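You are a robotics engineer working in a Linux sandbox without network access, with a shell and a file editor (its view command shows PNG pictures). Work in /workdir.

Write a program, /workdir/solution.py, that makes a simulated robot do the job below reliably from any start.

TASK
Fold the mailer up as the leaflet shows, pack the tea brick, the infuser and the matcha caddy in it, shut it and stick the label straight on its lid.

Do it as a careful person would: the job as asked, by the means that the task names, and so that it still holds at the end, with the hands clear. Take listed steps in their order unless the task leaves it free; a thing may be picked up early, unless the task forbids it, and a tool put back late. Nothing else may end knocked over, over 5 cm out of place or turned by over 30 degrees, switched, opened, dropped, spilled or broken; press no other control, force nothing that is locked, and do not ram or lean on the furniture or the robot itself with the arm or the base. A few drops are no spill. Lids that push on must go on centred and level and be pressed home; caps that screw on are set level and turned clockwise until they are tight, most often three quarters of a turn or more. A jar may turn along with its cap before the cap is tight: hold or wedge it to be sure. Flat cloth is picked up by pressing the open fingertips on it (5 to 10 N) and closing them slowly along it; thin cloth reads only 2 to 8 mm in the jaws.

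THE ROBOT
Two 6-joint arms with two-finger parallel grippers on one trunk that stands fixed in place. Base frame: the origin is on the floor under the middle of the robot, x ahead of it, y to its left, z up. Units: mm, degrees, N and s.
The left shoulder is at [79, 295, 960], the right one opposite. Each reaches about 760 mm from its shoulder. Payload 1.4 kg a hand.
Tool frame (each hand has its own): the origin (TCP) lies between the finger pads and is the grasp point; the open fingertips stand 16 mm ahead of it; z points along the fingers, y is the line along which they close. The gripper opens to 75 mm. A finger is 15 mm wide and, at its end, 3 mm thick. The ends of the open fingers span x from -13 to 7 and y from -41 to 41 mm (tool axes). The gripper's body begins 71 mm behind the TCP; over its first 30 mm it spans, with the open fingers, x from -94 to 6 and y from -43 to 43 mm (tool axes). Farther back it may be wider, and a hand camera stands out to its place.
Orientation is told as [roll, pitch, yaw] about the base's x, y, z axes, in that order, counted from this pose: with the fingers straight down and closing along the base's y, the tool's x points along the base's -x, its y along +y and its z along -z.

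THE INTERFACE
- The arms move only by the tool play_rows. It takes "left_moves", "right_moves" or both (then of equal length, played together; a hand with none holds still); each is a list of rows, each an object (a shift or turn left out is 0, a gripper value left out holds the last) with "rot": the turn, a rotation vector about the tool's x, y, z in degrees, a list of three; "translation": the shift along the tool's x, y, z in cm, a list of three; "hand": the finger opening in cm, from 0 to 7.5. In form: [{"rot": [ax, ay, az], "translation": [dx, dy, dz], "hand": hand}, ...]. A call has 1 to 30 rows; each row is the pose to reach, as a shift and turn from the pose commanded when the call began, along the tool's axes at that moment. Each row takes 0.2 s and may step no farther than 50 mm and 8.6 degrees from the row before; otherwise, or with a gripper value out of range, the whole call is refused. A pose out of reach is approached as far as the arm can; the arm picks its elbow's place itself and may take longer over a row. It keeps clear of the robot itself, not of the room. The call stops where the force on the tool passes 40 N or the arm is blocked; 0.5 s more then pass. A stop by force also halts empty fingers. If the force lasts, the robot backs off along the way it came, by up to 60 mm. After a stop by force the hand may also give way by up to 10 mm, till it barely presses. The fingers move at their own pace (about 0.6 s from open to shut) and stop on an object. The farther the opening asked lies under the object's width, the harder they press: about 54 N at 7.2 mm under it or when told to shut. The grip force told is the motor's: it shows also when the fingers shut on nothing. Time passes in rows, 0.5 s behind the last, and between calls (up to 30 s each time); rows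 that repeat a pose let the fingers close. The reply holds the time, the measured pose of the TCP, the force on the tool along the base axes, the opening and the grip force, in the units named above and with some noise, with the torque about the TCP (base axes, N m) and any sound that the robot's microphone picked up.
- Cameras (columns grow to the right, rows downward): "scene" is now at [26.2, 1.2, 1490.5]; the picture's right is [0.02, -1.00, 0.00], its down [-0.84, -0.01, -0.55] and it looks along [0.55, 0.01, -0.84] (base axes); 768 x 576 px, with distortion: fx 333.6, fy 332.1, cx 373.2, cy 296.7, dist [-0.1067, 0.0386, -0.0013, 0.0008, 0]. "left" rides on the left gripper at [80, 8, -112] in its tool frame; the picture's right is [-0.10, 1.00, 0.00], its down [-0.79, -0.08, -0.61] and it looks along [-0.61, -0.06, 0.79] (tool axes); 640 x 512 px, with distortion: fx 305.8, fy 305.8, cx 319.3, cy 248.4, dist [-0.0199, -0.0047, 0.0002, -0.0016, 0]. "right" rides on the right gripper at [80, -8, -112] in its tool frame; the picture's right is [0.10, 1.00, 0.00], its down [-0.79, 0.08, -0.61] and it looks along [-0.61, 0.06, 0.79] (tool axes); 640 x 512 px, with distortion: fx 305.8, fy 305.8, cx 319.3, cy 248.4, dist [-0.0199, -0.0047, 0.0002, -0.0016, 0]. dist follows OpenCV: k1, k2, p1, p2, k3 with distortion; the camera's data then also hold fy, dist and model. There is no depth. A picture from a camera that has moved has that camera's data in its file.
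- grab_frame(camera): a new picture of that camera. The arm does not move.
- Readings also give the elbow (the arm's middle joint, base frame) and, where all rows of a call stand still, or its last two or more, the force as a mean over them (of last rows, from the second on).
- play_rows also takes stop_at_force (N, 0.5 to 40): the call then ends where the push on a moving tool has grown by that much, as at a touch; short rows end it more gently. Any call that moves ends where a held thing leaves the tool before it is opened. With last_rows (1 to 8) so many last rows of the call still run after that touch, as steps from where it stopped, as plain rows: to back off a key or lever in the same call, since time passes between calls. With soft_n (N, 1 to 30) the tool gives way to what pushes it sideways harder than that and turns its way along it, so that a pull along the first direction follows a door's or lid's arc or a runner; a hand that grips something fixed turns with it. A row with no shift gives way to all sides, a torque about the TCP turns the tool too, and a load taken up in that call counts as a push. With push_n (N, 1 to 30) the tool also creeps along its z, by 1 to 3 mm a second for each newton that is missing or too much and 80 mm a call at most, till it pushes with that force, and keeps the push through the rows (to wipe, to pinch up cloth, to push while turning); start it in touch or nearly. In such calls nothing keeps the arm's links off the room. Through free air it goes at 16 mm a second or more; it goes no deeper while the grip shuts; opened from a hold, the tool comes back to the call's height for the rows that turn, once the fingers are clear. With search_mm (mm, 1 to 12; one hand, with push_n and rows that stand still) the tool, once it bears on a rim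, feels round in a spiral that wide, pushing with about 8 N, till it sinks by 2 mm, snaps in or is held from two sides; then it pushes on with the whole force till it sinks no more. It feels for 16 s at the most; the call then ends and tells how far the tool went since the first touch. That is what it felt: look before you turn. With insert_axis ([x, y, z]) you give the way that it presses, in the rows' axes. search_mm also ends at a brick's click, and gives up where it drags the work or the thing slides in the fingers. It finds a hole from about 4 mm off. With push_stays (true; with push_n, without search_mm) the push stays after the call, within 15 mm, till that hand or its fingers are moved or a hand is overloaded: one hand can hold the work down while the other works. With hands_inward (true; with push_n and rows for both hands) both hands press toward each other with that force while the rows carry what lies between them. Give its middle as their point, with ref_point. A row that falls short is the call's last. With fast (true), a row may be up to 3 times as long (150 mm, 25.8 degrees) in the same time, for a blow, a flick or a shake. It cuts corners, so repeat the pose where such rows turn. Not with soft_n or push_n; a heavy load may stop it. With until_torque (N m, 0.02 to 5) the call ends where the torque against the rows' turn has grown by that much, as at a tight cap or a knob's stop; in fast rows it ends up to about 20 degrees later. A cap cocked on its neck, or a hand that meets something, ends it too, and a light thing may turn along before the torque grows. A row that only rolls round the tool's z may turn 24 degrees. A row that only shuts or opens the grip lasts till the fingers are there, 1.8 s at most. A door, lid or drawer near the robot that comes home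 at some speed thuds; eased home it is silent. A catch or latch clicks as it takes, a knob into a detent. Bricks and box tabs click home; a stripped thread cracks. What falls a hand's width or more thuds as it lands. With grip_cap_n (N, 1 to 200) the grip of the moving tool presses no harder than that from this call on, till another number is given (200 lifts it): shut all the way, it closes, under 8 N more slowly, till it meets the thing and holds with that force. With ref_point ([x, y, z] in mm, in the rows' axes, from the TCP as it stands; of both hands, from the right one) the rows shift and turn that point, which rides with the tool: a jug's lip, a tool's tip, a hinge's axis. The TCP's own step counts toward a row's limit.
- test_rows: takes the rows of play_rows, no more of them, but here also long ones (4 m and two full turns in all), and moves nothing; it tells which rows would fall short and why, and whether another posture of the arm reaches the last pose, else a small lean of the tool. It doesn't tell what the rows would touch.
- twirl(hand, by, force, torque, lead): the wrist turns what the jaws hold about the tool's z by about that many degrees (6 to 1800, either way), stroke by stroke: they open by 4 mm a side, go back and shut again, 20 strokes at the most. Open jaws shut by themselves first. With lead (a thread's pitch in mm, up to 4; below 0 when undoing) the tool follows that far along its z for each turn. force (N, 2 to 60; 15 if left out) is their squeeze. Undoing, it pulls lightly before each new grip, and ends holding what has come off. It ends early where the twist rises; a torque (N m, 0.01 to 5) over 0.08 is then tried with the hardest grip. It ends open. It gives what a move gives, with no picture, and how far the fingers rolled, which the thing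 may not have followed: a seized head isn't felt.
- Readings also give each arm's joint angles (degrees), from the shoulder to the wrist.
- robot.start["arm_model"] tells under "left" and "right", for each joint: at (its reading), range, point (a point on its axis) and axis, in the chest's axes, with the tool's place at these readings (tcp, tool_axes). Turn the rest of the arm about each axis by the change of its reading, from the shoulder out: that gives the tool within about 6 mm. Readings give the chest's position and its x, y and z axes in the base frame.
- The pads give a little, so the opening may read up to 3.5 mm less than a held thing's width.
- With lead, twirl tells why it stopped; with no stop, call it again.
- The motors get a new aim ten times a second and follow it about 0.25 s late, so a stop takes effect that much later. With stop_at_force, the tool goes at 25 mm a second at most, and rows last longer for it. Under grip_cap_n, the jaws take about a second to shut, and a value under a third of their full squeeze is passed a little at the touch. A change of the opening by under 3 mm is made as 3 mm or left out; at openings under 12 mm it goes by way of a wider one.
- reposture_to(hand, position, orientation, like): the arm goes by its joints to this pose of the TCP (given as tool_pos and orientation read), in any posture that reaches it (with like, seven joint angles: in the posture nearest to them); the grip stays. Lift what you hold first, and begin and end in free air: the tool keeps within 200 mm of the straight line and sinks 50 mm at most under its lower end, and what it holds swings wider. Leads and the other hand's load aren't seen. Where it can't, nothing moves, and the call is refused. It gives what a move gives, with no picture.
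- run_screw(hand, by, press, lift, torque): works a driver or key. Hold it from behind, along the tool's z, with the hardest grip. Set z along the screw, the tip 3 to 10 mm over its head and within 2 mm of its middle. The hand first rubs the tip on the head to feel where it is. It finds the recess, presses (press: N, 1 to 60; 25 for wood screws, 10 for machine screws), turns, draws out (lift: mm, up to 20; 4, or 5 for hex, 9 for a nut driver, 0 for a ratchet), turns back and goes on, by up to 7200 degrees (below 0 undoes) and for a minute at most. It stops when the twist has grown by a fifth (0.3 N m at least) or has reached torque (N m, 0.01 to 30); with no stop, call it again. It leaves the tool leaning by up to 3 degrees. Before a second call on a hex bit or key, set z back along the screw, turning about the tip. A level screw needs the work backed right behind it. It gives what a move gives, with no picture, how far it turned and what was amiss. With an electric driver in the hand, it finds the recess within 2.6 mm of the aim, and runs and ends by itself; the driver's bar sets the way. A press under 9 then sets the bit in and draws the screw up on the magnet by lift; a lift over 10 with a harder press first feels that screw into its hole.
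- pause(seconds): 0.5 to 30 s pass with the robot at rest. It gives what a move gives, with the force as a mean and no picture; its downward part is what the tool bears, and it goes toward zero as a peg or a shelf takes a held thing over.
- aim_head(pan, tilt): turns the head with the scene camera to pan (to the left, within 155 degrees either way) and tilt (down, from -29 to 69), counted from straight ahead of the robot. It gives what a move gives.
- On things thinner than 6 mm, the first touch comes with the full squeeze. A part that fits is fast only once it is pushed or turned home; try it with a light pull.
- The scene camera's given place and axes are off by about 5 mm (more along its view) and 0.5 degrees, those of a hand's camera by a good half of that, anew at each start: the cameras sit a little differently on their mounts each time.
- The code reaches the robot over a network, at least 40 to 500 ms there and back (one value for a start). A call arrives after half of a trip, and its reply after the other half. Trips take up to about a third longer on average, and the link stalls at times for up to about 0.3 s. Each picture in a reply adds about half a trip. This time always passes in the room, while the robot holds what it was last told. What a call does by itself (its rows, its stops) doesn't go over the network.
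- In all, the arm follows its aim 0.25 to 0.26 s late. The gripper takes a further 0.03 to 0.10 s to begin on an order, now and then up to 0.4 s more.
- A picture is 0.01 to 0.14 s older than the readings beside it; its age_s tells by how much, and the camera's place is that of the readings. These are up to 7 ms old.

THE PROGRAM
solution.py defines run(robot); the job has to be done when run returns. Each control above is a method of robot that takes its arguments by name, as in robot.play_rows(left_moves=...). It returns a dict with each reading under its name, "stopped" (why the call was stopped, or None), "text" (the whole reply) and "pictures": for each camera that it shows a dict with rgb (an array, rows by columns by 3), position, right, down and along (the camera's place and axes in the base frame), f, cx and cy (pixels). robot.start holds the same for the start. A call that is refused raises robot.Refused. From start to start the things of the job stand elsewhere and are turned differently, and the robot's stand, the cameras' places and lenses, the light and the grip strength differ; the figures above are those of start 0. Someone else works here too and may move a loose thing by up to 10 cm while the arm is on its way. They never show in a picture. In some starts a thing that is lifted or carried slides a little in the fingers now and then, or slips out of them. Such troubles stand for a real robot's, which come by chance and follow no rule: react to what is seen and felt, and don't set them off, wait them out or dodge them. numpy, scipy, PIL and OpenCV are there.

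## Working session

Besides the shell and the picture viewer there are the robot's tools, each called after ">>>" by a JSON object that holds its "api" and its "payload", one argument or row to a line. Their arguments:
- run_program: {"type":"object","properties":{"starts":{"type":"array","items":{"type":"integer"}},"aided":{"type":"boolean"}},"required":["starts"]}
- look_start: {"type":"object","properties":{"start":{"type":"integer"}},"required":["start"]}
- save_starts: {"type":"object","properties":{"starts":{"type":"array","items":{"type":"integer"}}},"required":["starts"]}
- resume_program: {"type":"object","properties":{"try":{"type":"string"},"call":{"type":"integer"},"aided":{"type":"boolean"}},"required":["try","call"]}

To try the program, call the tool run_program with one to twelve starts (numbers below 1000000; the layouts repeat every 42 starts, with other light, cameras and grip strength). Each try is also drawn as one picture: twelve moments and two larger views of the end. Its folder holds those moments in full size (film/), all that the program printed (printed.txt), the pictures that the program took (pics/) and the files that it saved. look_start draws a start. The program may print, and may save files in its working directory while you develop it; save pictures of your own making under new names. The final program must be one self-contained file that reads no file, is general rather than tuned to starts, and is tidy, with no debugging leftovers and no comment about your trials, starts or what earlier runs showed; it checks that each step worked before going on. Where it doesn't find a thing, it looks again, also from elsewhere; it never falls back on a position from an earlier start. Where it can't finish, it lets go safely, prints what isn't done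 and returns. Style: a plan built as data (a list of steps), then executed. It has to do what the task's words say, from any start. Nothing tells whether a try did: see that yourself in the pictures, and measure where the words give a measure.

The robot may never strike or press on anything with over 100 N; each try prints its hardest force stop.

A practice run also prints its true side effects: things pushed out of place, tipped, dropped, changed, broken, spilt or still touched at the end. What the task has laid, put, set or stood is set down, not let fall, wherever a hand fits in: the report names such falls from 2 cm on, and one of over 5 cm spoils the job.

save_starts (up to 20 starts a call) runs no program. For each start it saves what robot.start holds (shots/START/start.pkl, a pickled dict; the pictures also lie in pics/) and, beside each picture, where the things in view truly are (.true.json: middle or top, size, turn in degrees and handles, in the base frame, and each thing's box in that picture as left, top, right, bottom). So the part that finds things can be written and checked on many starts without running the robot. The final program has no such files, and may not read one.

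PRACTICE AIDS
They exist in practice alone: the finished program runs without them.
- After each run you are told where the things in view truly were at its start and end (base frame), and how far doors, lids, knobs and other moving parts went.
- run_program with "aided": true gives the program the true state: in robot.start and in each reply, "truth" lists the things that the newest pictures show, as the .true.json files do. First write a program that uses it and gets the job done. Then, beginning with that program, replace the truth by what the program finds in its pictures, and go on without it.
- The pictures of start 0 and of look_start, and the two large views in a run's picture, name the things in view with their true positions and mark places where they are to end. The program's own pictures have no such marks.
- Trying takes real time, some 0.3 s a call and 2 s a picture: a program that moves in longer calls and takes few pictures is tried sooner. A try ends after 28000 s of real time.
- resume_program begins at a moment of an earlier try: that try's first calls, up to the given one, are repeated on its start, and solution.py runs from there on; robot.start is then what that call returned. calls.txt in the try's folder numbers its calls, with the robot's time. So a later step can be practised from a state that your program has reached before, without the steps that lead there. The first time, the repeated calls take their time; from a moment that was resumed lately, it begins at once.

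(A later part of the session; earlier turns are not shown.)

```bash
cd /workdir && cat src/bb_fit.py src/bc_things.py
```

```text
# ---------------------------------------------------------------- seeing the mailer


def rim_table():
    """Points along both faces' outlines of all panels, their directions, and the panel of each."""
    points, ways, owners = [], [], []
    for index, (_, _, _, outline) in enumerate(PANELS.values()):
        places, along = along_edges([np.array(outline, float)], 1.5)
        for z in (0, CARD):
            points.append(np.c_[places, np.full(len(places), z)])
            ways.append(np.c_[along, np.zeros(len(places))])
            owners.append(np.full(len(places), index))
    return np.vstack(points), np.vstack(ways), np.concatenate(owners)


RIM_POINTS, RIM_WAYS, RIM_OWNERS = rim_table()


def panel_poses(box, folds):
    poses = {None: box}
    for name, (parent, *_) in PANELS.items():
        poses[name] = poses[parent] @ crease_pose(name, folds.get(name, 0))
    return np.array(list(poses.values())[1:])


def rims(poses, which=slice(None), step=0.0):
    own = poses[RIM_OWNERS[which]]
    return np.einsum("nij,nj->ni", own[:, :3, :3], RIM_POINTS[which] + step * RIM_WAYS[which]) + own[:, :3, 3]


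def shadow(picture, poses):
    """The mask of the mailer in the picture."""
    mask = np.zeros(picture.rgb.shape[:2], np.uint8)
    for pose, (_, _, _, outline) in zip(poses, PANELS.values()):
        low, high = (np.int32(8 * np.clip(picture.project(carry(pose, np.c_[outline, np.full(len(outline), z)])), -3e3, 3e3))
                     for z in (0, CARD))
        for face in [low, high, *np.stack([low, high, np.roll(high, 1, 0), np.roll(low, 1, 0)], 1)]:
            cv2.fillPoly(mask, [face], 1, shift=3)
    return mask


def silhouette(picture, poses):
    """The rim points on the mailer's outline in the picture: their numbers, pixels and outward normals."""
    mask = cv2.morphologyEx(shadow(picture, poses), cv2.MORPH_CLOSE, np.ones((3, 3)))
    pixels = picture.project(rims(poses))
    normals = unit(picture.project(rims(poses, step=0.5)) - pixels + 1e-9)[:, ::-1] * (-1, 1)
    ahead, behind = (sample(np.float32(mask), pixels + s * 1.6 * normals) > 0.5 for s in (1, -1))
    which = np.flatnonzero((ahead != behind) & picture.shows(pixels, -40))
    return which, pixels[which], (normals * np.where(ahead, -1, 1)[:, None])[which]


def fit_mailer(pictures, box, folds, spreads):
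    """Fits the mailer's outline. spreads tells how far "box" (x, y, yaw), each fold and each picture's camera may be off.

    Returns what the fit found for each of them (and as "support" the length of outline that it explains), its
    covariance, and the share of each picture's outline that fits."""
    ends = np.cumsum([np.size(spread) for spread in spreads.values()])
    width = np.hstack(list(spreads.values())).astype(float)

    def state(x):
        parts = dict(zip(spreads, np.split(x * width, ends[:-1])))
        shift = parts.pop("box", np.zeros(3))
        found = {"box": box @ nudge((shift[0], shift[1], 0, 0, 0, shift[2]))}
        found.update({picture: picture.pose @ nudge(parts.pop(picture, np.zeros(6))) for picture in pictures})
        return {**folds, **found, **{name: folds.get(name, 0) + part[0] for name, part in parts.items()}}

    def misfit(x, pairs):
        now = state(x)
        poses = panel_poses(now["box"], now)
        return np.concatenate([((picture.placed(now[picture]).project(rims(poses, which)) - seen) * normals).sum(1)
                               for picture, (which, seen, normals) in zip(pictures, pairs)])

    x = np.zeros(len(width))
    for scale in (36, 24, 16, 10, 6, 4, 2.5, 1.5, 1, 0.7, 0.7, 0.5):
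        now, pairs, counts, support = state(x), [], [], 0
        for picture in pictures:
            seen, outward = picture.outline
            which, pixels, normals = silhouette(picture.placed(now[picture]), panel_poses(now["box"], now))
            weight = 3 * min(scale, 15) + 2
            far, index = cKDTree(np.c_[pixels, weight * normals]).query(np.c_[seen, weight * outward])
            close = far < 2.5 * scale + 3
            pairs.append((which[index[close]], seen[close], normals[index[close]]))
            counts.append(max((far < 40).sum(), 30))
            size = np.linalg.norm(gap(picture.pose, box)[:3]) / picture.focal[0]
            support += size * np.maximum(1 - (far / (1.5 + 4 / size))**2, 0).sum()
        off = misfit(x, pairs)
        slopes = np.column_stack([(misfit(x + 0.01 * way, pairs) - off) / 0.01 for way in np.eye(len(x))])
        step = np.zeros(len(x))
        for _ in range(4):
            weights = 0.05 / (scale**2 + (off + slopes @ step)**2)
            firmness = slopes.T * weights @ slopes + np.eye(len(x))
            step = -np.linalg.solve(firmness, slopes.T @ (weights * off) + x)
        x += step
    scatter = np.linalg.inv(firmness) * np.outer(width, width)
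    unsure = {key: scatter[a:b, a:b] for key, a, b in zip(spreads, np.r_[0, ends], ends)}
    fitting = np.split(np.abs(off + slopes @ step) < 1.5, np.cumsum([len(pair[0]) for pair in pairs])[:-1])
    return {**state(x), "support": support}, unsure, [part.sum() / count for part, count in zip(fitting, counts)]


# ---------------------------------------------------------------- seeing the other things

TRAY_FLOOR, FEEDER_TOP = 746.0, 815.0


def block(length, width, height):
    return np.array([(a * length / 2, b * width / 2, z) for a in (-1, 1) for b in (-1, 1) for z in (0, height)])


def drum(width, height):
    return np.array([(cos(a) * width / 2, sin(a) * width / 2, z) for a in range(0, 360, 15) for z in (0, height)])


def disc(width):
    return cv2.getStructuringElement(cv2.MORPH_ELLIPSE, (2 * int(width / 2) + 1,) * 2)


def closed(image, width):
    return cv2.morphologyEx(np.float32(image), cv2.MORPH_CLOSE, disc(width))


def filled(mask, width):
    """Joins the parts of a mask that lie near each other, and fills each group's hull."""
    mask = np.uint8(closed(mask, width))
    for contour in cv2.findContours(mask, cv2.RETR_EXTERNAL, cv2.CHAIN_APPROX_SIMPLE)[0]:
        cv2.fillConvexPoly(mask, cv2.convexHull(contour), 1)
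    return mask


def votes(mask, rgb):
    """+1 on the thing, -1 on what is light beside it, 0 where something dark may hide it."""
    return np.where(mask, 1, np.where(rgb[..., 0] > 0.45 * np.percentile(rgb[..., 0], 90), -1, 0))


def card_votes(rgb, step):
    return votes(card_colours(rgb)[2], rgb)


def red_votes(rgb, step):
    red, green, blue = cv2.split(rgb)
    return votes(filled((red > 1.2 * green + 8) & (green - blue < 0.2 * (red - blue)), 20 / step), rgb)


def green_votes(rgb, step):
    red, green, blue = cv2.split(rgb)
    return votes(filled((green > 1.08 * red + 2) & (green > 1.15 * blue + 4), 10 / step), rgb)


def steel_votes(rgb, step):
    """Steel is what is grey, yet no part of the wide, evenly lit table or tray."""
    light = rgb.mean(2)
    black = ndimage.binary_opening(light < 0.3 * np.percentile(light, 90), disc(14 / step))
    grey = ~black & (np.ptp(rgb, axis=2) < 0.2 * light + 5)
    patches, _ = ndimage.label(grey & (light > 0.88 * ndimage.grey_closing(light, int(55 / step))))
    ground = (patches > 0) & (np.bincount(patches.ravel())[patches] * step**2 > 3000)
    others = (red_votes(rgb, step) > 0) | (green_votes(rgb, step) > 0)
    return np.where(black, 0, 2 * closed(grey & ~ground & ~others, 8 / step) - 1)


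def paper_votes(rgb, step):
    blue = closed(rgb[..., 2], 9 / step)
    return np.where(blue > 0, np.clip(8 * (blue / np.percentile(blue, 97) - 0.66), -1, 1), 0)


# name: its shape, how it looks, how far it may be turned before it looks the same
THINGS = {"tea brick": (block(76, 46, 19), red_votes, 90), "infuser": (drum(44, 23), steel_votes, 0),
          "matcha caddy": (drum(55, 22), green_votes, 0), "label": (block(86, 58, 0), paper_votes, 90)}
HAUNTS = {name: (420, -320, FEEDER_TOP) if name == "label" else (460, 370, TRAY_FLOOR) for name in THINGS}
FEEDER = block(118, 120, TABLE - FEEDER_TOP) + 40 * X


def chart(picture, middle, half, step):
    """The picture as seen from above, on a level square grid; rows go along x."""
    ticks = step * np.arange(-half, half + 1)
    pixels = picture.project(middle + np.stack(np.meshgrid(ticks, ticks, [0], indexing="ij"), -1)[:, :, 0])
    return cv2.remap(picture.rgb, np.float32(pixels), None, cv2.INTER_LINEAR)


def seek(picture, parts, looks, pose, reach, twist, step):
    """Slides and turns a thing of convex parts to where it fits best. Returns that pose and a score of up to 1."""
    eye, middle = picture.pose[:3, 3], carry(pose, np.vstack(parts).mean(0))

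    def cast(pose):
        rays = [carry(pose, part) - eye for part in parts]
        return [(eye + ray * (middle[2] - eye[2]) / np.minimum(ray[:, 2:], -1) - middle)[:, 1::-1] / step for ray in rays]

    half, spare = int(np.linalg.norm(np.vstack(cast(pose)), axis=1).max() + 20 / step), int(reach / step)
    ground = np.float32(looks(chart(picture, middle, half + spare, step), step))
    trials = []
    for yaw in np.linspace(-twist, twist, 21 if twist else 1):
        turned, inside = pose @ frame(axes=turn(Z * yaw)), np.zeros((2 * half + 1,) * 2, np.float32)
        for corners in cast(turned):
            cv2.fillConvexPoly(inside, cv2.convexHull(np.int32(16 * (corners + half))), 1, shift=4)
        stamp = 2 * inside - cv2.dilate(inside, disc(20 / step))
        _, score, _, (column, row) = cv2.minMaxLoc(cv2.matchTemplate(ground, stamp / np.abs(stamp).sum(), cv2.TM_CCORR))
        trials.append((frame(step * vec(row - spare, column - spare, 0)) @ turned, score))
    return max(trials, key=lambda trial: trial[1])


def seek_thing(picture, name, pose, reach):
    shape, looks, twist = THINGS[name]
    pose, _ = seek(picture, [shape], looks, pose, reach, twist, 2.5)
    return seek(picture, [shape], looks, pose, 16, twist / 10, 0.8)


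def seek_mailer(picture, box, folds):
    parts = [carry(panel_pose(name, folds), np.c_[outline, np.full(len(outline), CARD)])
             for name, (*_, outline) in PANELS.items()]
    box, _ = seek(picture, parts, card_votes, box, 220, 60, 5)
    return seek(picture, parts, card_votes, box, 30, 10, 2.5)


def table_depth(picture):
    """From where to where along x the table is free: its front edge, and the leaflet's foot under its brown drawings."""
    rgb, ticks = chart(picture, vec(550, 0, TABLE), 100, 4), np.arange(150, 951, 4)
    blue = np.percentile(rgb[..., 2], 70, axis=1)
    labels, _ = ndimage.label(closed(card_colours(rgb)[2], 5))
    drawings = (labels > 0) & (labels != 1 + np.bincount(labels.ravel())[1:].argmax())
    behind = ticks[(drawings.sum(1) > 8) & (ticks > 550)]
    return ticks[np.argmax(blue > 0.75 * np.median(blue))], min(behind, default=950) - 35
```

```bash
cd /workdir && cat src/c_rig.py src/e_job.py
```

```text
# ---------------------------------------------------------------- moving the hands


class Trouble(Exception):
    """A step did not work."""


def require(condition, complaint):
    if not condition:
        raise Trouble(complaint)


JOINT_STIFFNESS = vec(80, 80, 80, 10, 10, 10)
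JOINT_LAG = vec(0.25, 0.85, 0.55, 0.45, 0.45, 0.35)
FINGER_ENDS = np.array([(5, 39.7, 0), (5, -39.7, 0)])
JOINT_PLAY = vec(0.11, 0.02, 0, 0, 0, 0.05)
# An arm's errors: joint offsets, sag of joints 2 to 5, pose of the arm's foot, pose of the camera.
ERROR_MEAN = np.r_[0, 0.2, 0.6, 0.5, 0, 0, 0.05, 0.03, 0.33, 0.85, 5, 0, -2.5, 0.15, -1.25, 0, 0, 0, 0, -0.25, 0, 0]
ERROR_SPREAD = np.r_[0.7, 0.8, 0.8, 3, 2, 2, 0.015, 0.03, 0.1, 0.15, 14, 10, 3, 0.25, 0.35, 0.05, [2.5] * 3, [0.3] * 3]


class Hand:
    """One arm: what was commanded, what is read, and where its fingertips truly are."""

    def __init__(self, name, reply):
        self.name = name
        self.error = ERROR_MEAN.copy()
        self.misfits = []
        self.mount = None
        self.take(reply)
        self.grip = min(self.opening, 75)
        self.start_from_reading()

    def take(self, reply):
        axes = Rotation.from_euler("xyz", reply[self.name + "_orientation"], degrees=True).as_matrix() @ FINGERS_DOWN
        self.reading = frame(vec(*reply[self.name + "_tool_pos"]) + TIP * axes[:, 2], axes)
        self.angles = arm_angles(self.name, self.reading)
        self.opening = reply[self.name + "_opening"]
        self.force = vec(*reply[self.name + "_ft_force"])

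    def start_from_reading(self):
        self.command, self.aim = self.reading, self.angles
        self.way, self.push = np.zeros(6), np.zeros(3)

    @staticmethod
    def joint_error(q, error):
        pitch = q[1] + q[2] + q[3] - 90
        wrist = cos(pitch) * (1.1 + 0.53 * cos(q[4]))
        elbow = wrist + 5.43 * sin(q[1] + q[2] - ELBOW_CRANK)
        weights = vec(elbow + 8.4 * sin(q[1]), elbow, wrist, -0.53 * sin(q[4]) * sin(pitch))
        return error[:6] + np.r_[0, error[6:10] * weights, 0]

    def foot_error(self, error):
        foot = frame(vec(60, 300 * SIDE[self.name], 920))
        return foot @ nudge(error[10:16]) @ inverse(foot)

    def true_pose(self, q, error=None):
        error = self.error if error is None else error
        return self.foot_error(error) @ arm_chain(self.name, q + self.joint_error(q, error))[0]

    def angles_for(self, pose):
        wanted = arm_angles(self.name, inverse(self.foot_error(self.error)) @ pose)
        q = wanted
        for _ in range(2):
            q = wanted - self.joint_error(q, self.error)
        return q

    @property
    def settled(self):
        return self.angles - JOINT_PLAY * self.way

    @property
    def pose(self):
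        return self.true_pose(self.settled)

    @property
    def goal(self):
        return self.true_pose(self.aim)

    def camera_at(self, q):
        return self.true_pose(q) @ self.mount @ nudge(self.error[16:])

    def follow(self, rows):
        """For each row: the joint angles, the way each joint last turned, the pose to command, grip and push."""
        aim, way, command = self.aim, self.way, self.command
        for at in rows:
            q = self.angles_for(at.pose)
            if (q < JOINT_LOW - 3).any() or (q > JOINT_HIGH + 3).any():
                raise Trouble(f"the {self.name} hand cannot reach {at.pose[:3, 3].round()}")
            aim, way = q, np.clip(way + (q - aim) / 0.15, -1, 1)
            strain = np.degrees(arm_levers(self.name, q).T @ at.push / JOINT_STIFFNESS)
            strain /= max(1, np.abs(strain).max() / 13.5)
            led = arm_chain(self.name, np.clip(q + JOINT_LAG * way + strain, JOINT_LOW, JOINT_HIGH - 1))[0]
            size = (np.linalg.norm(gap(led, command).reshape(2, 3), axis=1) / (47, 8.5)).max()
            command = led if size <= 1 else between(command, led, 1 / size)
            yield aim, way, command, at.grip, at.push

    def calibrate(self, sightings, picture, tips):
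        """Fits the arm's errors to sightings (joint angles, camera pose, its covariance)."""
        floor = np.diag(np.repeat([0.4, 0.08], 3)**2)
        weights = [np.linalg.cholesky(np.linalg.inv(2 * scatter + floor)).T for _, _, scatter in sightings]

        def misfit(x):
            error = ERROR_MEAN + x * ERROR_SPREAD
            mount = self.mount @ nudge(error[16:])
            poses = [weight @ gap(inverse(camera) @ self.true_pose(q, error) @ mount, np.eye(4))
                     for weight, (q, camera, _) in zip(weights, sightings)]
            ends = picture.placed(mount).project(FINGER_ENDS)
            return np.r_[np.ravel(poses), np.ravel(ends[ends[:, 0].argsort()] - tips) / 0.6, x]

        first = least_squares(misfit, np.zeros(len(ERROR_MEAN)))
        result = least_squares(misfit, first.x, loss="soft_l1", f_scale=2)
        self.error = ERROR_MEAN + result.x * ERROR_SPREAD
        self.misfits = np.linalg.norm(result.fun[:6 * len(sightings)].reshape(-1, 6), axis=1)


def between(start, end, share):
    step = gap(end, start) * share
    return frame(start[:3, 3] + step[:3], turn(step[3:]) @ start[:3, :3])


class At:
    """A waypoint: fingertip pose, finger opening and the force to exert. What is left out stays as it was."""

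    def __init__(self, pose=None, grip=None, push=None, speed=None, rows=1):
        self.pose, self.grip, self.speed, self.rows = pose, grip, speed, rows
        self.push = None if push is None else np.zeros(3) + push

    def after(self, last):
        fields = zip((self.pose, self.grip, self.push), (last.pose, last.grip, last.push))
        return At(*(old if new is None else new for new, old in fields), self.speed, self.rows)

    def rows_from(self, last, speed):
        shift, twist = np.linalg.norm(gap(self.pose, last.pose).reshape(2, 3), axis=1)
        change = np.linalg.norm(self.push - last.push)
        return int(np.ceil(max(shift / (0.2 * (self.speed or speed)), twist / 7, change / 4, self.rows)))

    def toward(self, end, share):
        return At(between(self.pose, end.pose, share), end.grip, self.push + share * (end.push - self.push))


class Rig:
    """Moves the fingertips along true poses, leading each joint by what its friction holds back."""

    def __init__(self, robot):
        self.robot = robot
        self.reply = robot.start if "left_tool_pos" in robot.start else robot.pause(seconds=0.5)
        self.hands = {name: Hand(name, self.reply) for name in HANDS}
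        self.heard = ""
        self.tints = {}
        self.head_error = np.eye(4)

    def take(self, reply):
        self.reply = reply
        self.heard += reply["text"]
        for hand in self.hands.values():
            hand.take(reply)
        return reply

    def move(self, paths, speed=150, **options):
        """Paths list waypoints for each hand; the hands go through them in step."""
        rows = {name: [] for name in paths}
        now = {name: At(self.hands[name].goal, self.hands[name].grip, self.hands[name].push) for name in paths}
        for index in range(max(map(len, paths.values()))):
            then = {name: (path[index] if index < len(path) else At()).after(now[name]) for name, path in paths.items()}
            count = max(then[name].rows_from(now[name], speed) for name in paths)
            for name in paths:
                rows[name] += [now[name].toward(then[name], (k + 1) / count) for k in range(count)]
            now = then
        done, shortfalls = 0, 0
        while done < len(rows[name]):
            played, short = self.play({name: some[done:done + 30] for name, some in rows.items()}, options)
            done, shortfalls = done + played, shortfalls + short
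            if shortfalls > 2:
                raise Trouble("a pose is out of reach")

    def play(self, rows, options):
        """Returns how many rows were played, and whether the last of them fell short."""
        states = {name: list(self.hands[name].follow(some)) for name, some in rows.items()}
        moves = {}
        for name, some in states.items():
            origin = inverse(self.hands[name].command @ frame(-TIP * Z))
            steps = [(origin @ command @ frame(-TIP * Z), grip) for _, _, command, grip, _ in some]
            moves[name + "_moves"] = [{"translation": (step[:3, 3] / 10).tolist(), "rot": rotvec(step[:3, :3]).tolist(),
                                       "hand": float(min(grip, 75)) / 10} for step, grip in steps]
        reply = self.take(self.robot.play_rows(**moves, **options))
        short = {name: int(row) for name, row in re.findall(r"(left|right) hand out of reach.*?rows? (\d+)", reply["text"])}
        played = min(short.values(), default=len(some))
        for name, some in states.items():
            hand = self.hands[name]
            hand.aim, hand.way, hand.command, hand.grip, hand.push = some[played - 1]
        for name, hand in self.hands.items():
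            if reply["stopped"] or name in short:
                hand.start_from_reading()
                with contextlib.suppress(self.robot.Refused):
                    self.swing(name, hand.goal)
        if reply["stopped"]:
            raise Trouble(reply["stopped"])
        return played, bool(short)

    def swing(self, name, pose):
        """Goes through free air by the joints. That also tells the commanded pose anew."""
        hand = self.hands[name]
        q = hand.angles_for(pose)
        way = np.clip(hand.way + (q - hand.aim) / 0.15, -1, 1)
        command = arm_chain(name, q + JOINT_LAG * way)[0]
        euler = Rotation.from_matrix(command[:3, :3] @ FINGERS_DOWN).as_euler("xyz", degrees=True)
        self.take(self.robot.reposture_to(hand=name, position=carry(command, -TIP * Z).tolist(), orientation=euler.tolist(),
                                          like=np.insert(q, 2, 0).tolist()))
        hand.aim, hand.way, hand.command, hand.push = q, way, command, np.zeros(3)

    def look(self, camera):
        picture = Picture(self.robot.grab_frame(camera=camera)["pictures"][camera])
        if camera in HANDS:
            hand = self.hands[camera]
            if hand.mount is None:
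                hand.mount = inverse(hand.reading) @ picture.pose
            picture.pose = hand.camera_at(hand.settled)
        else:
            picture.pose = picture.pose @ self.head_error
        if camera not in self.tints:
            self.tints[camera] = table_tint(picture)
        picture.rgb /= self.tints[camera]
        return picture


# ---------------------------------------------------------------- what the robot knows, and its basic moves

MIRRORS = {"left": np.eye(4), "right": np.diag([1.0, -1.0, 1.0, 1.0])}


def lean(back, out, spin):
    """Axes of the left hand: it leans toward the lid and to the left; spin turns its camera from the front to the left."""
    return turn((-out, back, 0)) @ turn(-Z * spin) @ FINGERS_DOWN


def to(point, axes, finger=0, **more):
    """A waypoint in the mailer's frame; the tip of a finger that far along the closing line goes to the point."""
    return At(frame(point, axes) @ frame((-2, -finger, 0)), **more)


WATCH = to((-10, 200, 125), lean(-8, 35, 70), grip=75)


class Job:
    """Paths are written for the left hand in the mailer's frame; the right hand takes their mirror image."""

    def __init__(self, rig):
        self.rig = rig
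        self.hands = rig.hands
        self.box = on_table(400, 0, 0)
        self.folds = {}
        self.expected = {}
        self.locked = set()
        self.places = {}
        self.room = {}
        self.taken = {}

    def placed(self, hand, at, base=None):
        base = (self.box if base is None else base) @ MIRRORS[hand]
        at = copy.copy(at)
        if at.pose is not None:
            at.pose = base @ at.pose @ MIRRORS[hand]
        if at.push is not None:
            at.push = base[:3, :3] @ at.push
        return at

    def move(self, hand, path, other=None, base=None, **options):
        paths = {hand: path, OTHER[hand]: other} if other else {hand: path}
        self.rig.move({name: [self.placed(name, at, base) for at in some] for name, some in paths.items()}, **options)

    def local(self, hand, pose):
        return MIRRORS[hand] @ inverse(self.box) @ pose @ MIRRORS[hand]

    def shifted(self, hand, shift, **more):
        return At(frame(shift) @ self.local(hand, self.hands[hand].goal), **more)

    def braced(self, hand, path, **options):
        """The other hand, which holds the mailer down, takes up the level part of the push."""
        down = self.hands[OTHER[hand]].push * Z
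        self.move(hand, path, [At() if at.push is None else At(push=down + at.push * (-0.7, 0.7, 0)) for at in path], **options)

    def steer(self, hand, path):
        """Pushes along a path, learning from each lag what force the card takes."""
        arm, extra, last = self.hands[hand], np.zeros(3), path[0].push
        for at in path:
            extra, last = Rotation.align_vectors([at.push], [last])[0].apply(extra), at.push
            for _ in range(3):
                self.braced(hand, [At(at.pose, at.grip, at.push + extra)], speed=50)
                lag, levers = gap(arm.goal, arm.pose)[:3], arm_levers(hand, arm.angles)
                more = 0.7 * np.linalg.solve(1000 * levers / JOINT_STIFFNESS @ levers.T + np.eye(3), lag)
                extra += more @ (self.box @ MIRRORS[hand])[:3, :3] / max(1, np.linalg.norm(more) / 2.5)
                if np.linalg.norm(lag) < 6:
                    break

    def bear(self, hand, way, travel):
        """Pushes harder and harder till the fingers have gone that far, then lets the crease settle."""
        arm, way = self.hands[hand], self.placed(hand, At(push=way)).push
        start = arm.pose
        for _ in range(12):
            self.rig.move({hand: [At(push=arm.push + 2 * way)]})
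            if gap(arm.pose, start)[:3] @ way > travel or np.linalg.norm(arm.force) > 31:
                break
        self.rig.move({hand: [At(push=arm.push - 4 * way), At(rows=22)]})

    def hold(self, hand, point, axes, force):
        self.move(hand, [to((point[0] - 45, max(point[1], 170), 110), axes, grip=0, speed=220),
                         to((point[0] - 12, point[1] + 15, 70), axes), to((*point, 12), axes),
                         to((*point, CARD), axes, speed=25), At(push=-force * Z)])

    def let_go(self, hand):
        self.move(hand, [At(push=0, rows=4), self.shifted(hand, (-12, 15, 70)), self.shifted(hand, (-45, 100, 110))])

    def stand_back(self):
        self.rig.move({hand: [At(frame((270, s * 480, 940), FINGERS_DOWN), 75)] for hand, s in SIDE.items()}, speed=220)

    def between_things(self, y, left, right):
        """The y nearest to the wished one that leaves so much room to the goods and to the feeder."""
        low, high = self.room["right"] + right, self.room["left"] - left
        return np.clip(y, low, high) if low < high else (2 * low + high) / 3

    def sight(self, cameras=HANDS):
        """Measures where the mailer lies and how its creases stand: as expected, as they were, or in between."""
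        pictures = [self.rig.look(camera) for camera in ("scene", *cameras)]
        before = {**dict.fromkeys(self.expected, 0), **self.folds}
        spreads = {"box": (15, 15, 6), **{name: 12 for name in before if name not in self.locked}}
        spreads.update({picture: (1, 1, 1, 0.25, 0.25, 0.25) for picture in pictures})
        fits = []
        for share in (1, 0.5, 0) if self.expected else (0,):
            folds = {name: angle + share * (self.expected.get(name, angle) - angle) for name, angle in before.items()}
            found, _, shares = fit_mailer(pictures, self.box, folds, spreads)
            fits.append((found["support"] * (1 + 0.005 * share), np.mean(shares), found))
        _, fitting, found = max(fits, key=lambda fit: fit[0])
        require(fitting > 0.5, "the mailer does not look as it should")
        self.box, self.folds, self.expected = found["box"], {name: found[name] for name in before}, {}

    def inspect(self):
        """Looks at the mailer from both sides; if it is not where it was, looks for it."""
        watch = [WATCH, At()]
        for again in (True, False):
            self.move("left", watch, watch, on_table(410, np.clip(self.box[1, 3], -120, 160), 0), speed=220)
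            with contextlib.suppress(Trouble if again else ()):
                return self.sight()
            self.stand_back()
            self.box, _ = seek_mailer(self.rig.look("scene"), on_table(400, 0, 0), self.folds)

    def find(self, hand, name):
        """Looks at a thing from close by; if it is not there, looks over the whole table first."""
        for _ in range(3):
            place = self.places[name]
            heading = atan(place[1, 3] - 300 * SIDE[hand], place[0, 3] - 60)
            view = frame(place[:3, 3] + 100 * Z, turn(Z * heading) @ lean(-25, 0, 0))
            self.rig.move({hand: [At(view, 75), At()]}, speed=220)
            self.places[name], score = seek_thing(self.rig.look(hand), name, frame(place[:3, 3]), 50)
            if score > 0.5 and np.linalg.norm(gap(self.places[name], place)[:3]) < 25:
                return self.places[name]
            self.stand_back()
            self.places[name], score = seek_thing(self.rig.look("scene"), name, frame(HAUNTS[name]), 330)
            require(score > 0.3, f"the {name} is not in sight")
        raise Trouble(f"the {name} cannot be made out from close by")

    def withdraw(self):
        """After trouble: stops pushing, puts back what is still held, and draws both hands up and away."""
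        self.rig.move({hand: [At(push=0)] for hand in HANDS})
        for hand, arm in self.hands.items():
            origin = self.taken.pop(hand, None)
            if origin is not None and arm.opening > arm.grip + 0.1:
                self.rig.move({hand: [At(frame(90 * Z) @ arm.goal), At(frame(90 * Z) @ origin), At(origin, speed=60)]})
            self.rig.move({hand: [At(grip=arm.opening + 14)]}, grip_cap_n=200)
        for hand, arm in self.hands.items():
            self.rig.move({hand: [At(frame((-10, 30 * SIDE[hand], max(TABLE + 130 - arm.goal[2, 3], 40))) @ arm.goal)]}, speed=80)
        self.stand_back()
```

```bash
cd /workdir && cat src/f_fold.py src/g_sides.py
```

```text
# ---------------------------------------------------------------- getting ready

VIEWS = [((-20, 290, 150), (-25, 10, 20)), ((-10, 60, 110), (0, 10, 45)), ((-10, 0, 60), (-25, -10, 30)),
         ((20, 90, 55), (-48, 24, -12)), ((60, 100, 110), (0, 55, 0)), ((-80, 34, 55), (-35, 35, 90)),
         ((-10, 65, 88), (0, 50, 90)), ((0, 200, 130), (-5, 30, 90))]


def survey(job):
    """Finds the flat blank and the things around it with the head's camera."""
    job.stand_back()
    job.rig.take(job.rig.robot.aim_head(pan=0, tilt=58))
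    for hand in HANDS:
        job.rig.look(hand)
    scene = job.rig.look("scene")
    job.box, score = seek_mailer(scene, on_table(400, 0, 0), {})
    require(score > 0.7, "no flat mailer is in sight")
    found, _, _ = fit_mailer([scene], job.box, {}, {"box": (10, 10, 3), scene: (5, 5, 8, 0.5, 0.5, 0.5)})
    job.rig.head_error = job.rig.head_error @ inverse(scene.pose) @ found[scene]
    job.box, scene.pose = found["box"], found[scene]
    for name in THINGS:
        job.places[name], score = seek_thing(scene, name, frame(HAUNTS[name]), 230)
        require(score > 0.3, f"the {name} is not in sight")
    job.room = dict(zip(("front", "rear"), table_depth(scene)), left=min(job.places[name][1, 3] for name in GOODS),
                    right=carry(job.places["label"], FEEDER)[:, 1].max())


def is_surveyed(job):
    return bool(job.room)


def work_place(job):
    x = np.clip(job.room["front"] + 122, 422, 438)
    return on_table(x if job.folds else min(x, job.room["rear"] - 275), job.between_things(-25, 290, 240), 20)


def is_in_reach(job):
    return (np.abs(gap(job.box, work_place(job))) < (9, 16, 1, 1, 1, 4.5)).all()


def slide_blank(job):
    """Both hands press on the card and slide it to where they can work on it."""
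    if is_in_reach(job):
        return
    target = work_place(job)
    spot = vec(82, 108, CARD) if job.box[0, 3] < 365 and not job.folds else vec(0, 115, CARD)
    paths = {}
    for hand, s in SIDE.items():
        points = [carry(between(job.box, target, share), spot * (1, s, 1)) for share in (0, 0.5, 1)]
        start, *stops = (frame(point, lean(min((420 - point[0]) / 5, 0), s * 40, 0)) for point in points)
        push = 3 * unit(points[2] - points[0] + 1e-6) - 5 * Z
        paths[hand] = [At(frame(100 * Z) @ start, 0, speed=220), At(frame(15 * Z) @ start, speed=120), At(start, speed=30),
                       At(push=-5 * Z), *(At(stop, push=push, rows=4) for stop in stops), At(rows=2), At(push=0, rows=6),
                       At(frame(100 * Z) @ stops[1], speed=150)]
    job.rig.move(paths, speed=60)
    job.stand_back()
    job.box, _ = seek_mailer(job.rig.look("scene"), target, job.folds)
    job.sight(())


def calibrate(job, hand):
    """Looks at the blank from several postures to learn where the fingertips truly are."""
    arm, views, sightings = job.hands[hand], [], []
    for point, axes in VIEWS:
        job.move(hand, [to(point, lean(*axes), grip=75), At()], base=on_table(415, np.clip(job.box[1, 3], -60, 70), 0), speed=220)
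        views.append((arm.settled, job.rig.look(hand)))
    before = job.box
    job.stand_back()
    job.sight(())
    require(np.linalg.norm(gap(job.box, before)) < 2, "the blank has moved meanwhile")
    tips = fingertip_pixels([picture for _, picture in views])
    for angles, picture in views:
        picture.pose = arm.camera_at(angles)
        found, unsure, shares = fit_mailer([picture], job.box, {}, {picture: (20, 20, 20, 6, 6, 6)})
        if shares[0] > 0.55:
            sightings.append((angles, found[picture], unsure[picture]))
            arm.calibrate(sightings, picture, tips)


def is_calibrated(job, hand):
    misfits = job.hands[hand].misfits
    return len(misfits) > 5 and np.median(misfits) < 5


# ---------------------------------------------------------------- folding up the front and back walls


def prise_front(job):
    """One finger presses on the base while the other, squeezing against the front wall's edge, is rolled upward."""
    def rolled(angle, opening, **more):
        return to((-38, 30, CARD), turn(Y * (angle - 1.5)) @ lean(0, 15, 90), opening / 2, **more)

    arm, start, job.expected = job.hands["left"], rolled(0, 75, speed=20), {"front": 24}
    job.move("left", [At(frame(60 * Z) @ start.pose, 75, speed=220), At(frame(10 * Z) @ start.pose), start, At(push=-16 * Z)])
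    job.move("left", [At(push=-Z * np.clip(41 - np.linalg.norm(arm.force), 14, 24), rows=2)])
    job.move("left", [rolled(0, 69, grip=52, rows=6)], grip_cap_n=14)
    job.move("left", [rolled(12, 67, rows=3), At(rows=5), rolled(24, 65, rows=3), At(rows=8), rolled(38, 60, rows=4), At(rows=15),
                      rolled(18, 62, push=-8 * Z)])
    job.move("left", [At(grip=75, push=0, rows=3)], grip_cap_n=200)
    job.let_go("left")


def lift_lid(job):
    """Pressing the bent front wall flat rocks the lid's end off the table, so that a wing can be taken."""
    def wing(back, bend, out=0, tilt=0, **more):
        return by_edge(panel_pose("left wing", {"base": tilt, "back": back, "left wing": bend}), (172, 100), 10, out, **more)

    axes, front = lean(-18, 15, 90), job.folds["front"]
    job.hold("right", (-88, 50), axes, 10)
    job.expected = {"base": front - 6, "front": front - 6}
    job.sight(["left"])
    at = wing(0, 25, tilt=max(job.folds.pop("base"), 8)).pose
    job.expected = {"back": 42, "lid": 0, "left wing": 8}
    job.move("left", [At(frame((-10, 50, 30)) @ at, 50, speed=220), At(frame((-5, 45, 3)) @ at), At(at, speed=60), At(grip=0, rows=6)])
    require(job.hands["left"].opening > 0.5, "the lid's wing is not in the fingers")
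    job.move("right", [At(push=0, rows=3), to((-88, 50, 35), axes), to((-35, 55, 35), axes),
                       to((-35, 55, CARD), axes, speed=40), At(push=-16 * Z)])
    job.move("left", [wing(25, 22), wing(50, 14), wing(75, 6), wing(100, 0), At(rows=10)], speed=80)
    job.move("left", [wing(75, 6), wing(55, 12), At(grip=50, rows=3), wing(55, 12, out=60)], speed=100)
    job.let_go("right")


def by_edge(panel, point, slant, out=0, **more):
    """A waypoint with a finger on each face of a panel, reaching in from its left edge."""
    along = -vec(sin(slant), cos(slant), 0)
    return At(panel @ frame(vec(*point, CARD / 2) - out * along, np.column_stack([np.cross(-Z, along), -Z, along])), **more)


def crease_front(job):
    def arc(angle, radius, back, force, **more):
        return to((-55.5 - radius * cos(angle), 34, 1.4 + radius * sin(angle)), lean(back, 30 + angle / 14, 90), -17.5,
                  push=force * vec(sin(angle + 10), 0, cos(angle + 10)), **more)

    low, job.expected = job.folds["front"] / 2 - 1, {"front": 78}
    job.hold("right", (32, 32), lean(-3, 30, 90), 21)
    job.move("left", [arc(40, 90, -30, 0, grip=35, speed=220), arc(10, 68, -35, 0),
                      arc(low, 56, -35, 0, speed=30), arc(low + 6, 42, -35, 1, speed=40)])
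    job.steer("left", [arc(angle, 43, -35, 5) for angle in (40, 65, 85, 105, 125, 140)])
    job.braced("left", [At(rows=20), arc(130, 44, -35, 1), arc(100, 44, -33, 0), arc(70, 50, -30, 0), arc(80, 110, -25, 0)], speed=100)
    job.let_go("right")


def crease_back(job):
    def arc(angle, out, force, v=55, radius=125, **more):
        return to((55.5 + radius * cos(angle), v, radius * sin(angle)), lean(np.clip((75 - v) / 3, -12, 0), out, 0),
                  push=force * vec(-sin(angle), 0, cos(angle)), **more)

    job.expected = {"back": 95, "front": 66, "left back ear": -30, "right back ear": -30}
    job.hold("right", (-12, 138), lean(-22, 30, 0), 18)
    job.move("left", [arc(25, 55, 0, v=170, grip=0), arc(25, 55, 0, v=100)])
    job.move("left", [arc(55, 57, 1, 75), arc(88, 55, 1), arc(112, 50, 1, radius=110), arc(130, 42, 2, radius=60),
                      arc(140, 35, 4, radius=38), At(rows=2)], speed=100)
    job.bear("left", vec(-0.45, 0, -0.9), 17)
    job.move("left", [arc(160, 35, 3, radius=45), arc(120, 50, 0, radius=70), arc(70, 55, 0, 75, 90), arc(65, 50, 0, v=170)])
    job.let_go("right")


# ---------------------------------------------------------------- rolling the side walls


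def clamp(job, hand, z=22):
    """Pinches the front wall, sets it upright and presses it on the table."""
    def wall(angle, v, z, spin=90, **more):
        return At(panel_pose("front", {"front": angle - 90}) @ to((-55.5, v, z), lean(0, 30, spin)).pose, **more)

    angle = np.clip(job.folds["front"], 68, 86)
    job.move(hand, [wall(angle - 8, 120, 110, 75, grip=45, speed=220), wall(angle, 55, 75), wall(angle, 35, z, speed=80),
                    At(grip=0, rows=5)])
    require(job.hands[hand].opening > 0.5, "the front wall is not in the fingers")
    job.move(hand, [wall(89, 35, z, push=-12 * Z, rows=5)])
    job.folds["front"] = 89


def unclamp(job, hand):
    job.move(hand, [At(push=0, rows=4), At(grip=40, rows=3), job.shifted(hand, (0, 25, 60)), job.shifted(hand, (-20, 70, 100))])


def carry_to(job, hand, y, yaw):
    """Slides the mailer by its clamped front wall."""
    target, here = on_table(max(402, job.room["front"] + 70), y, yaw), job.hands[hand].goal
    there = target @ inverse(job.box) @ here
    watch = job.placed(OTHER[hand], WATCH, target)
    job.rig.move({hand: [At(push=0), At(frame(9 * Z) @ here), At(frame(9 * Z) @ there), At(there, rows=2), At(push=-12 * Z)],
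                  OTHER[hand]: [At(), At(), watch]}, speed=80)
    job.box = target
    job.sight([OTHER[hand]])


def crease_back_ear(job, hand):
    def arc(angle, radius, z, axes, force=1.3, **more):
        return to((55.5 - radius * sin(angle), 90 + radius * cos(angle), z), lean(*axes),
                  push=force * vec(-cos(angle), -sin(angle), 0), **more)

    job.move(hand, [arc(-10, 110, 80, (-5, 48, 0), 0, grip=0, speed=220), arc(-37, 75, 30, (-5, 48, 0), 0, speed=150),
                    arc(-58, 51, 18, (-5, 48, 0), 0), arc(-30, 38, 18, (-8, 50, 0)), arc(0, 37, 18, (-22, 54, -2)),
                    arc(30, 38, 17, (-36, 48, -12)), arc(60, 39, 16, (-43, 42, -16)), arc(90, 40, 14, (-48, 24, -12)),
                    arc(120, 40, 12, (-49, 11, -5)), arc(143, 39, 10, (-52, 5, -6)), At(rows=20)], speed=60)
    job.move(hand, [arc(110, 42, 14, (-49, 12, -5), 0), arc(95, 62, 30, (-46, 20, -5), 0), arc(85, 75, 80, (-38, 25, 10), 0)], speed=80)


def crease_front_ear(job, hand):
    def arc(angle, radius, z, back, opening, force=1.3, **more):
        return to((radius * sin(angle) - 55.5, 90 + radius * cos(angle), z), lean(back, 40, 90), opening / 2, grip=opening,
                  push=force * vec(cos(angle), -sin(angle), 0), **more)

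    job.move(hand, [arc(-45, 55, 80, -12, 20, 0, speed=150), arc(-55, 46, 20, -12, 20, 0, speed=150), arc(0, 38, 20, -12, 30),
                    arc(45, 38, 20, -10, 55), arc(85, 38, 20, -6, 55), arc(120, 38, 22, -3, 48), arc(135, 38, 22, 0, 36)], speed=60)
    job.move(hand, [to((-46.5, 57, 22), lean(0, 40, 90), grip=21, push=0, rows=3), At(rows=20)])
    job.move(hand, [to((-40, 57, 24), lean(0, 40, 90), grip=45), to((-45, 70, 80), lean(-10, 35, 90))], speed=80)


def roll_side(job, hand):
    """Gets a finger under the side flap, rolls it over the ears and squeezes it till its tabs click into their slots."""
    def tilted(out):
        return lean(0, out, 0) @ turn(Y * -28)

    def arc(outer, inner, out, opening, force, u=-10):
        pose = panel_pose("left inner", {"left outer": outer, "left top": min(90, 0.8 * inner), "left inner": max(inner - 90, 0.2 * inner)})
        return to(carry(pose, (u, 195, 0)), tilted(out), -opening / 2, grip=opening, push=force * pose[:3, 2])

    job.expected, job.rig.heard = {f"{hand} outer": 52, f"{hand} top": 50, f"{hand} inner": 65}, ""
    if job.folds.get(f"{hand} top", 0) + job.folds.get(f"{hand} inner", 0) > 70:
        path = [to((-12, v, z), tilted(5), grip=75, speed=120) for v, z in ((108, 100), (104, 30), (62, 30))]
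    else:
        down, up = (job.shifted(OTHER[hand], (0, 0, z), speed=100) for z in (0, 42))
        job.move(hand, [to((-20, 200, 90), tilted(48), grip=0, speed=220), to((-20, 232, 45), tilted(48))])
        job.move(hand, [At(), to((-20, 226, 20), tilted(48))], [At(push=0), up])
        job.move(hand, [to((-20, 199, 16), tilted(48)), arc(8, 8, 48, 0, 0.5, -20), At()], [At(), down, At(push=-12 * Z)], speed=60)
        path = [arc(25, 15, 48, 0, 1, -17), arc(50, 18, 48, 0, 1, -13), arc(85, 20, 35, 40, 1.5), arc(90, 40, 20, 70, 2.5),
                arc(90, 70, 15, 70, 2.5), arc(90, 95, 10, 60, 2.5)]
    job.move(hand, path + [arc(90, 120, 5, 52, 2.5), arc(90, 145, 3, 38, 2), arc(90, 157, 0, 31, 1.5)], speed=60)
    job.move(hand, [to((-6, 87, 21), tilted(0), grip=0, push=0, rows=9)])
    for squeeze, z in ((8, 16), (12, 11), (16, 7)):
        if "click" not in job.rig.heard:
            job.move(hand, [to((-3, 89, z), tilted(0), push=-(squeeze + 3) * Z, rows=5), At(rows=2)], grip_cap_n=squeeze)
    if "click" in job.rig.heard:
        wall = {f"{hand} {name}": 90 for name in ("back ear", "front ear", "top", "inner")}
        job.locked |= {*wall, "front", "back"}
        job.folds, job.expected = {**job.folds, **wall, f"{hand} outer": 90, "front": 89, "back": 89}, {}
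    job.move(hand, [At(push=0)])
    job.move(hand, [At(grip=30)], grip_cap_n=200)
    job.move(hand, [to((-15, 89, 72), tilted(0))])


def fold_side(job, hand):
    holder, ears = OTHER[hand], {f"{hand} back ear": crease_back_ear, f"{hand} front ear": crease_front_ear}
    clamp(job, holder)
    carry_to(job, holder, job.between_things(-35, 310, 222) if hand == "left" else min(job.between_things(60, 175, 355), 225), 2 * SIDE[hand])
    job.expected = dict.fromkeys(ears, 88)
    for ear, crease in ears.items():
        if job.folds.get(ear, 0) < 75:
            crease(job, hand)
    job.move(hand, [WATCH, At()], speed=220)
    job.sight([hand])
    require(min(job.folds[ear] for ear in ears) > 70, f"the {hand} ears spring back")
    roll_side(job, hand)
    unclamp(job, holder)


def is_locked(job, hand):
    job.inspect()
    return f"{hand} inner" in job.locked and job.folds[f"{hand} outer"] > 82
```

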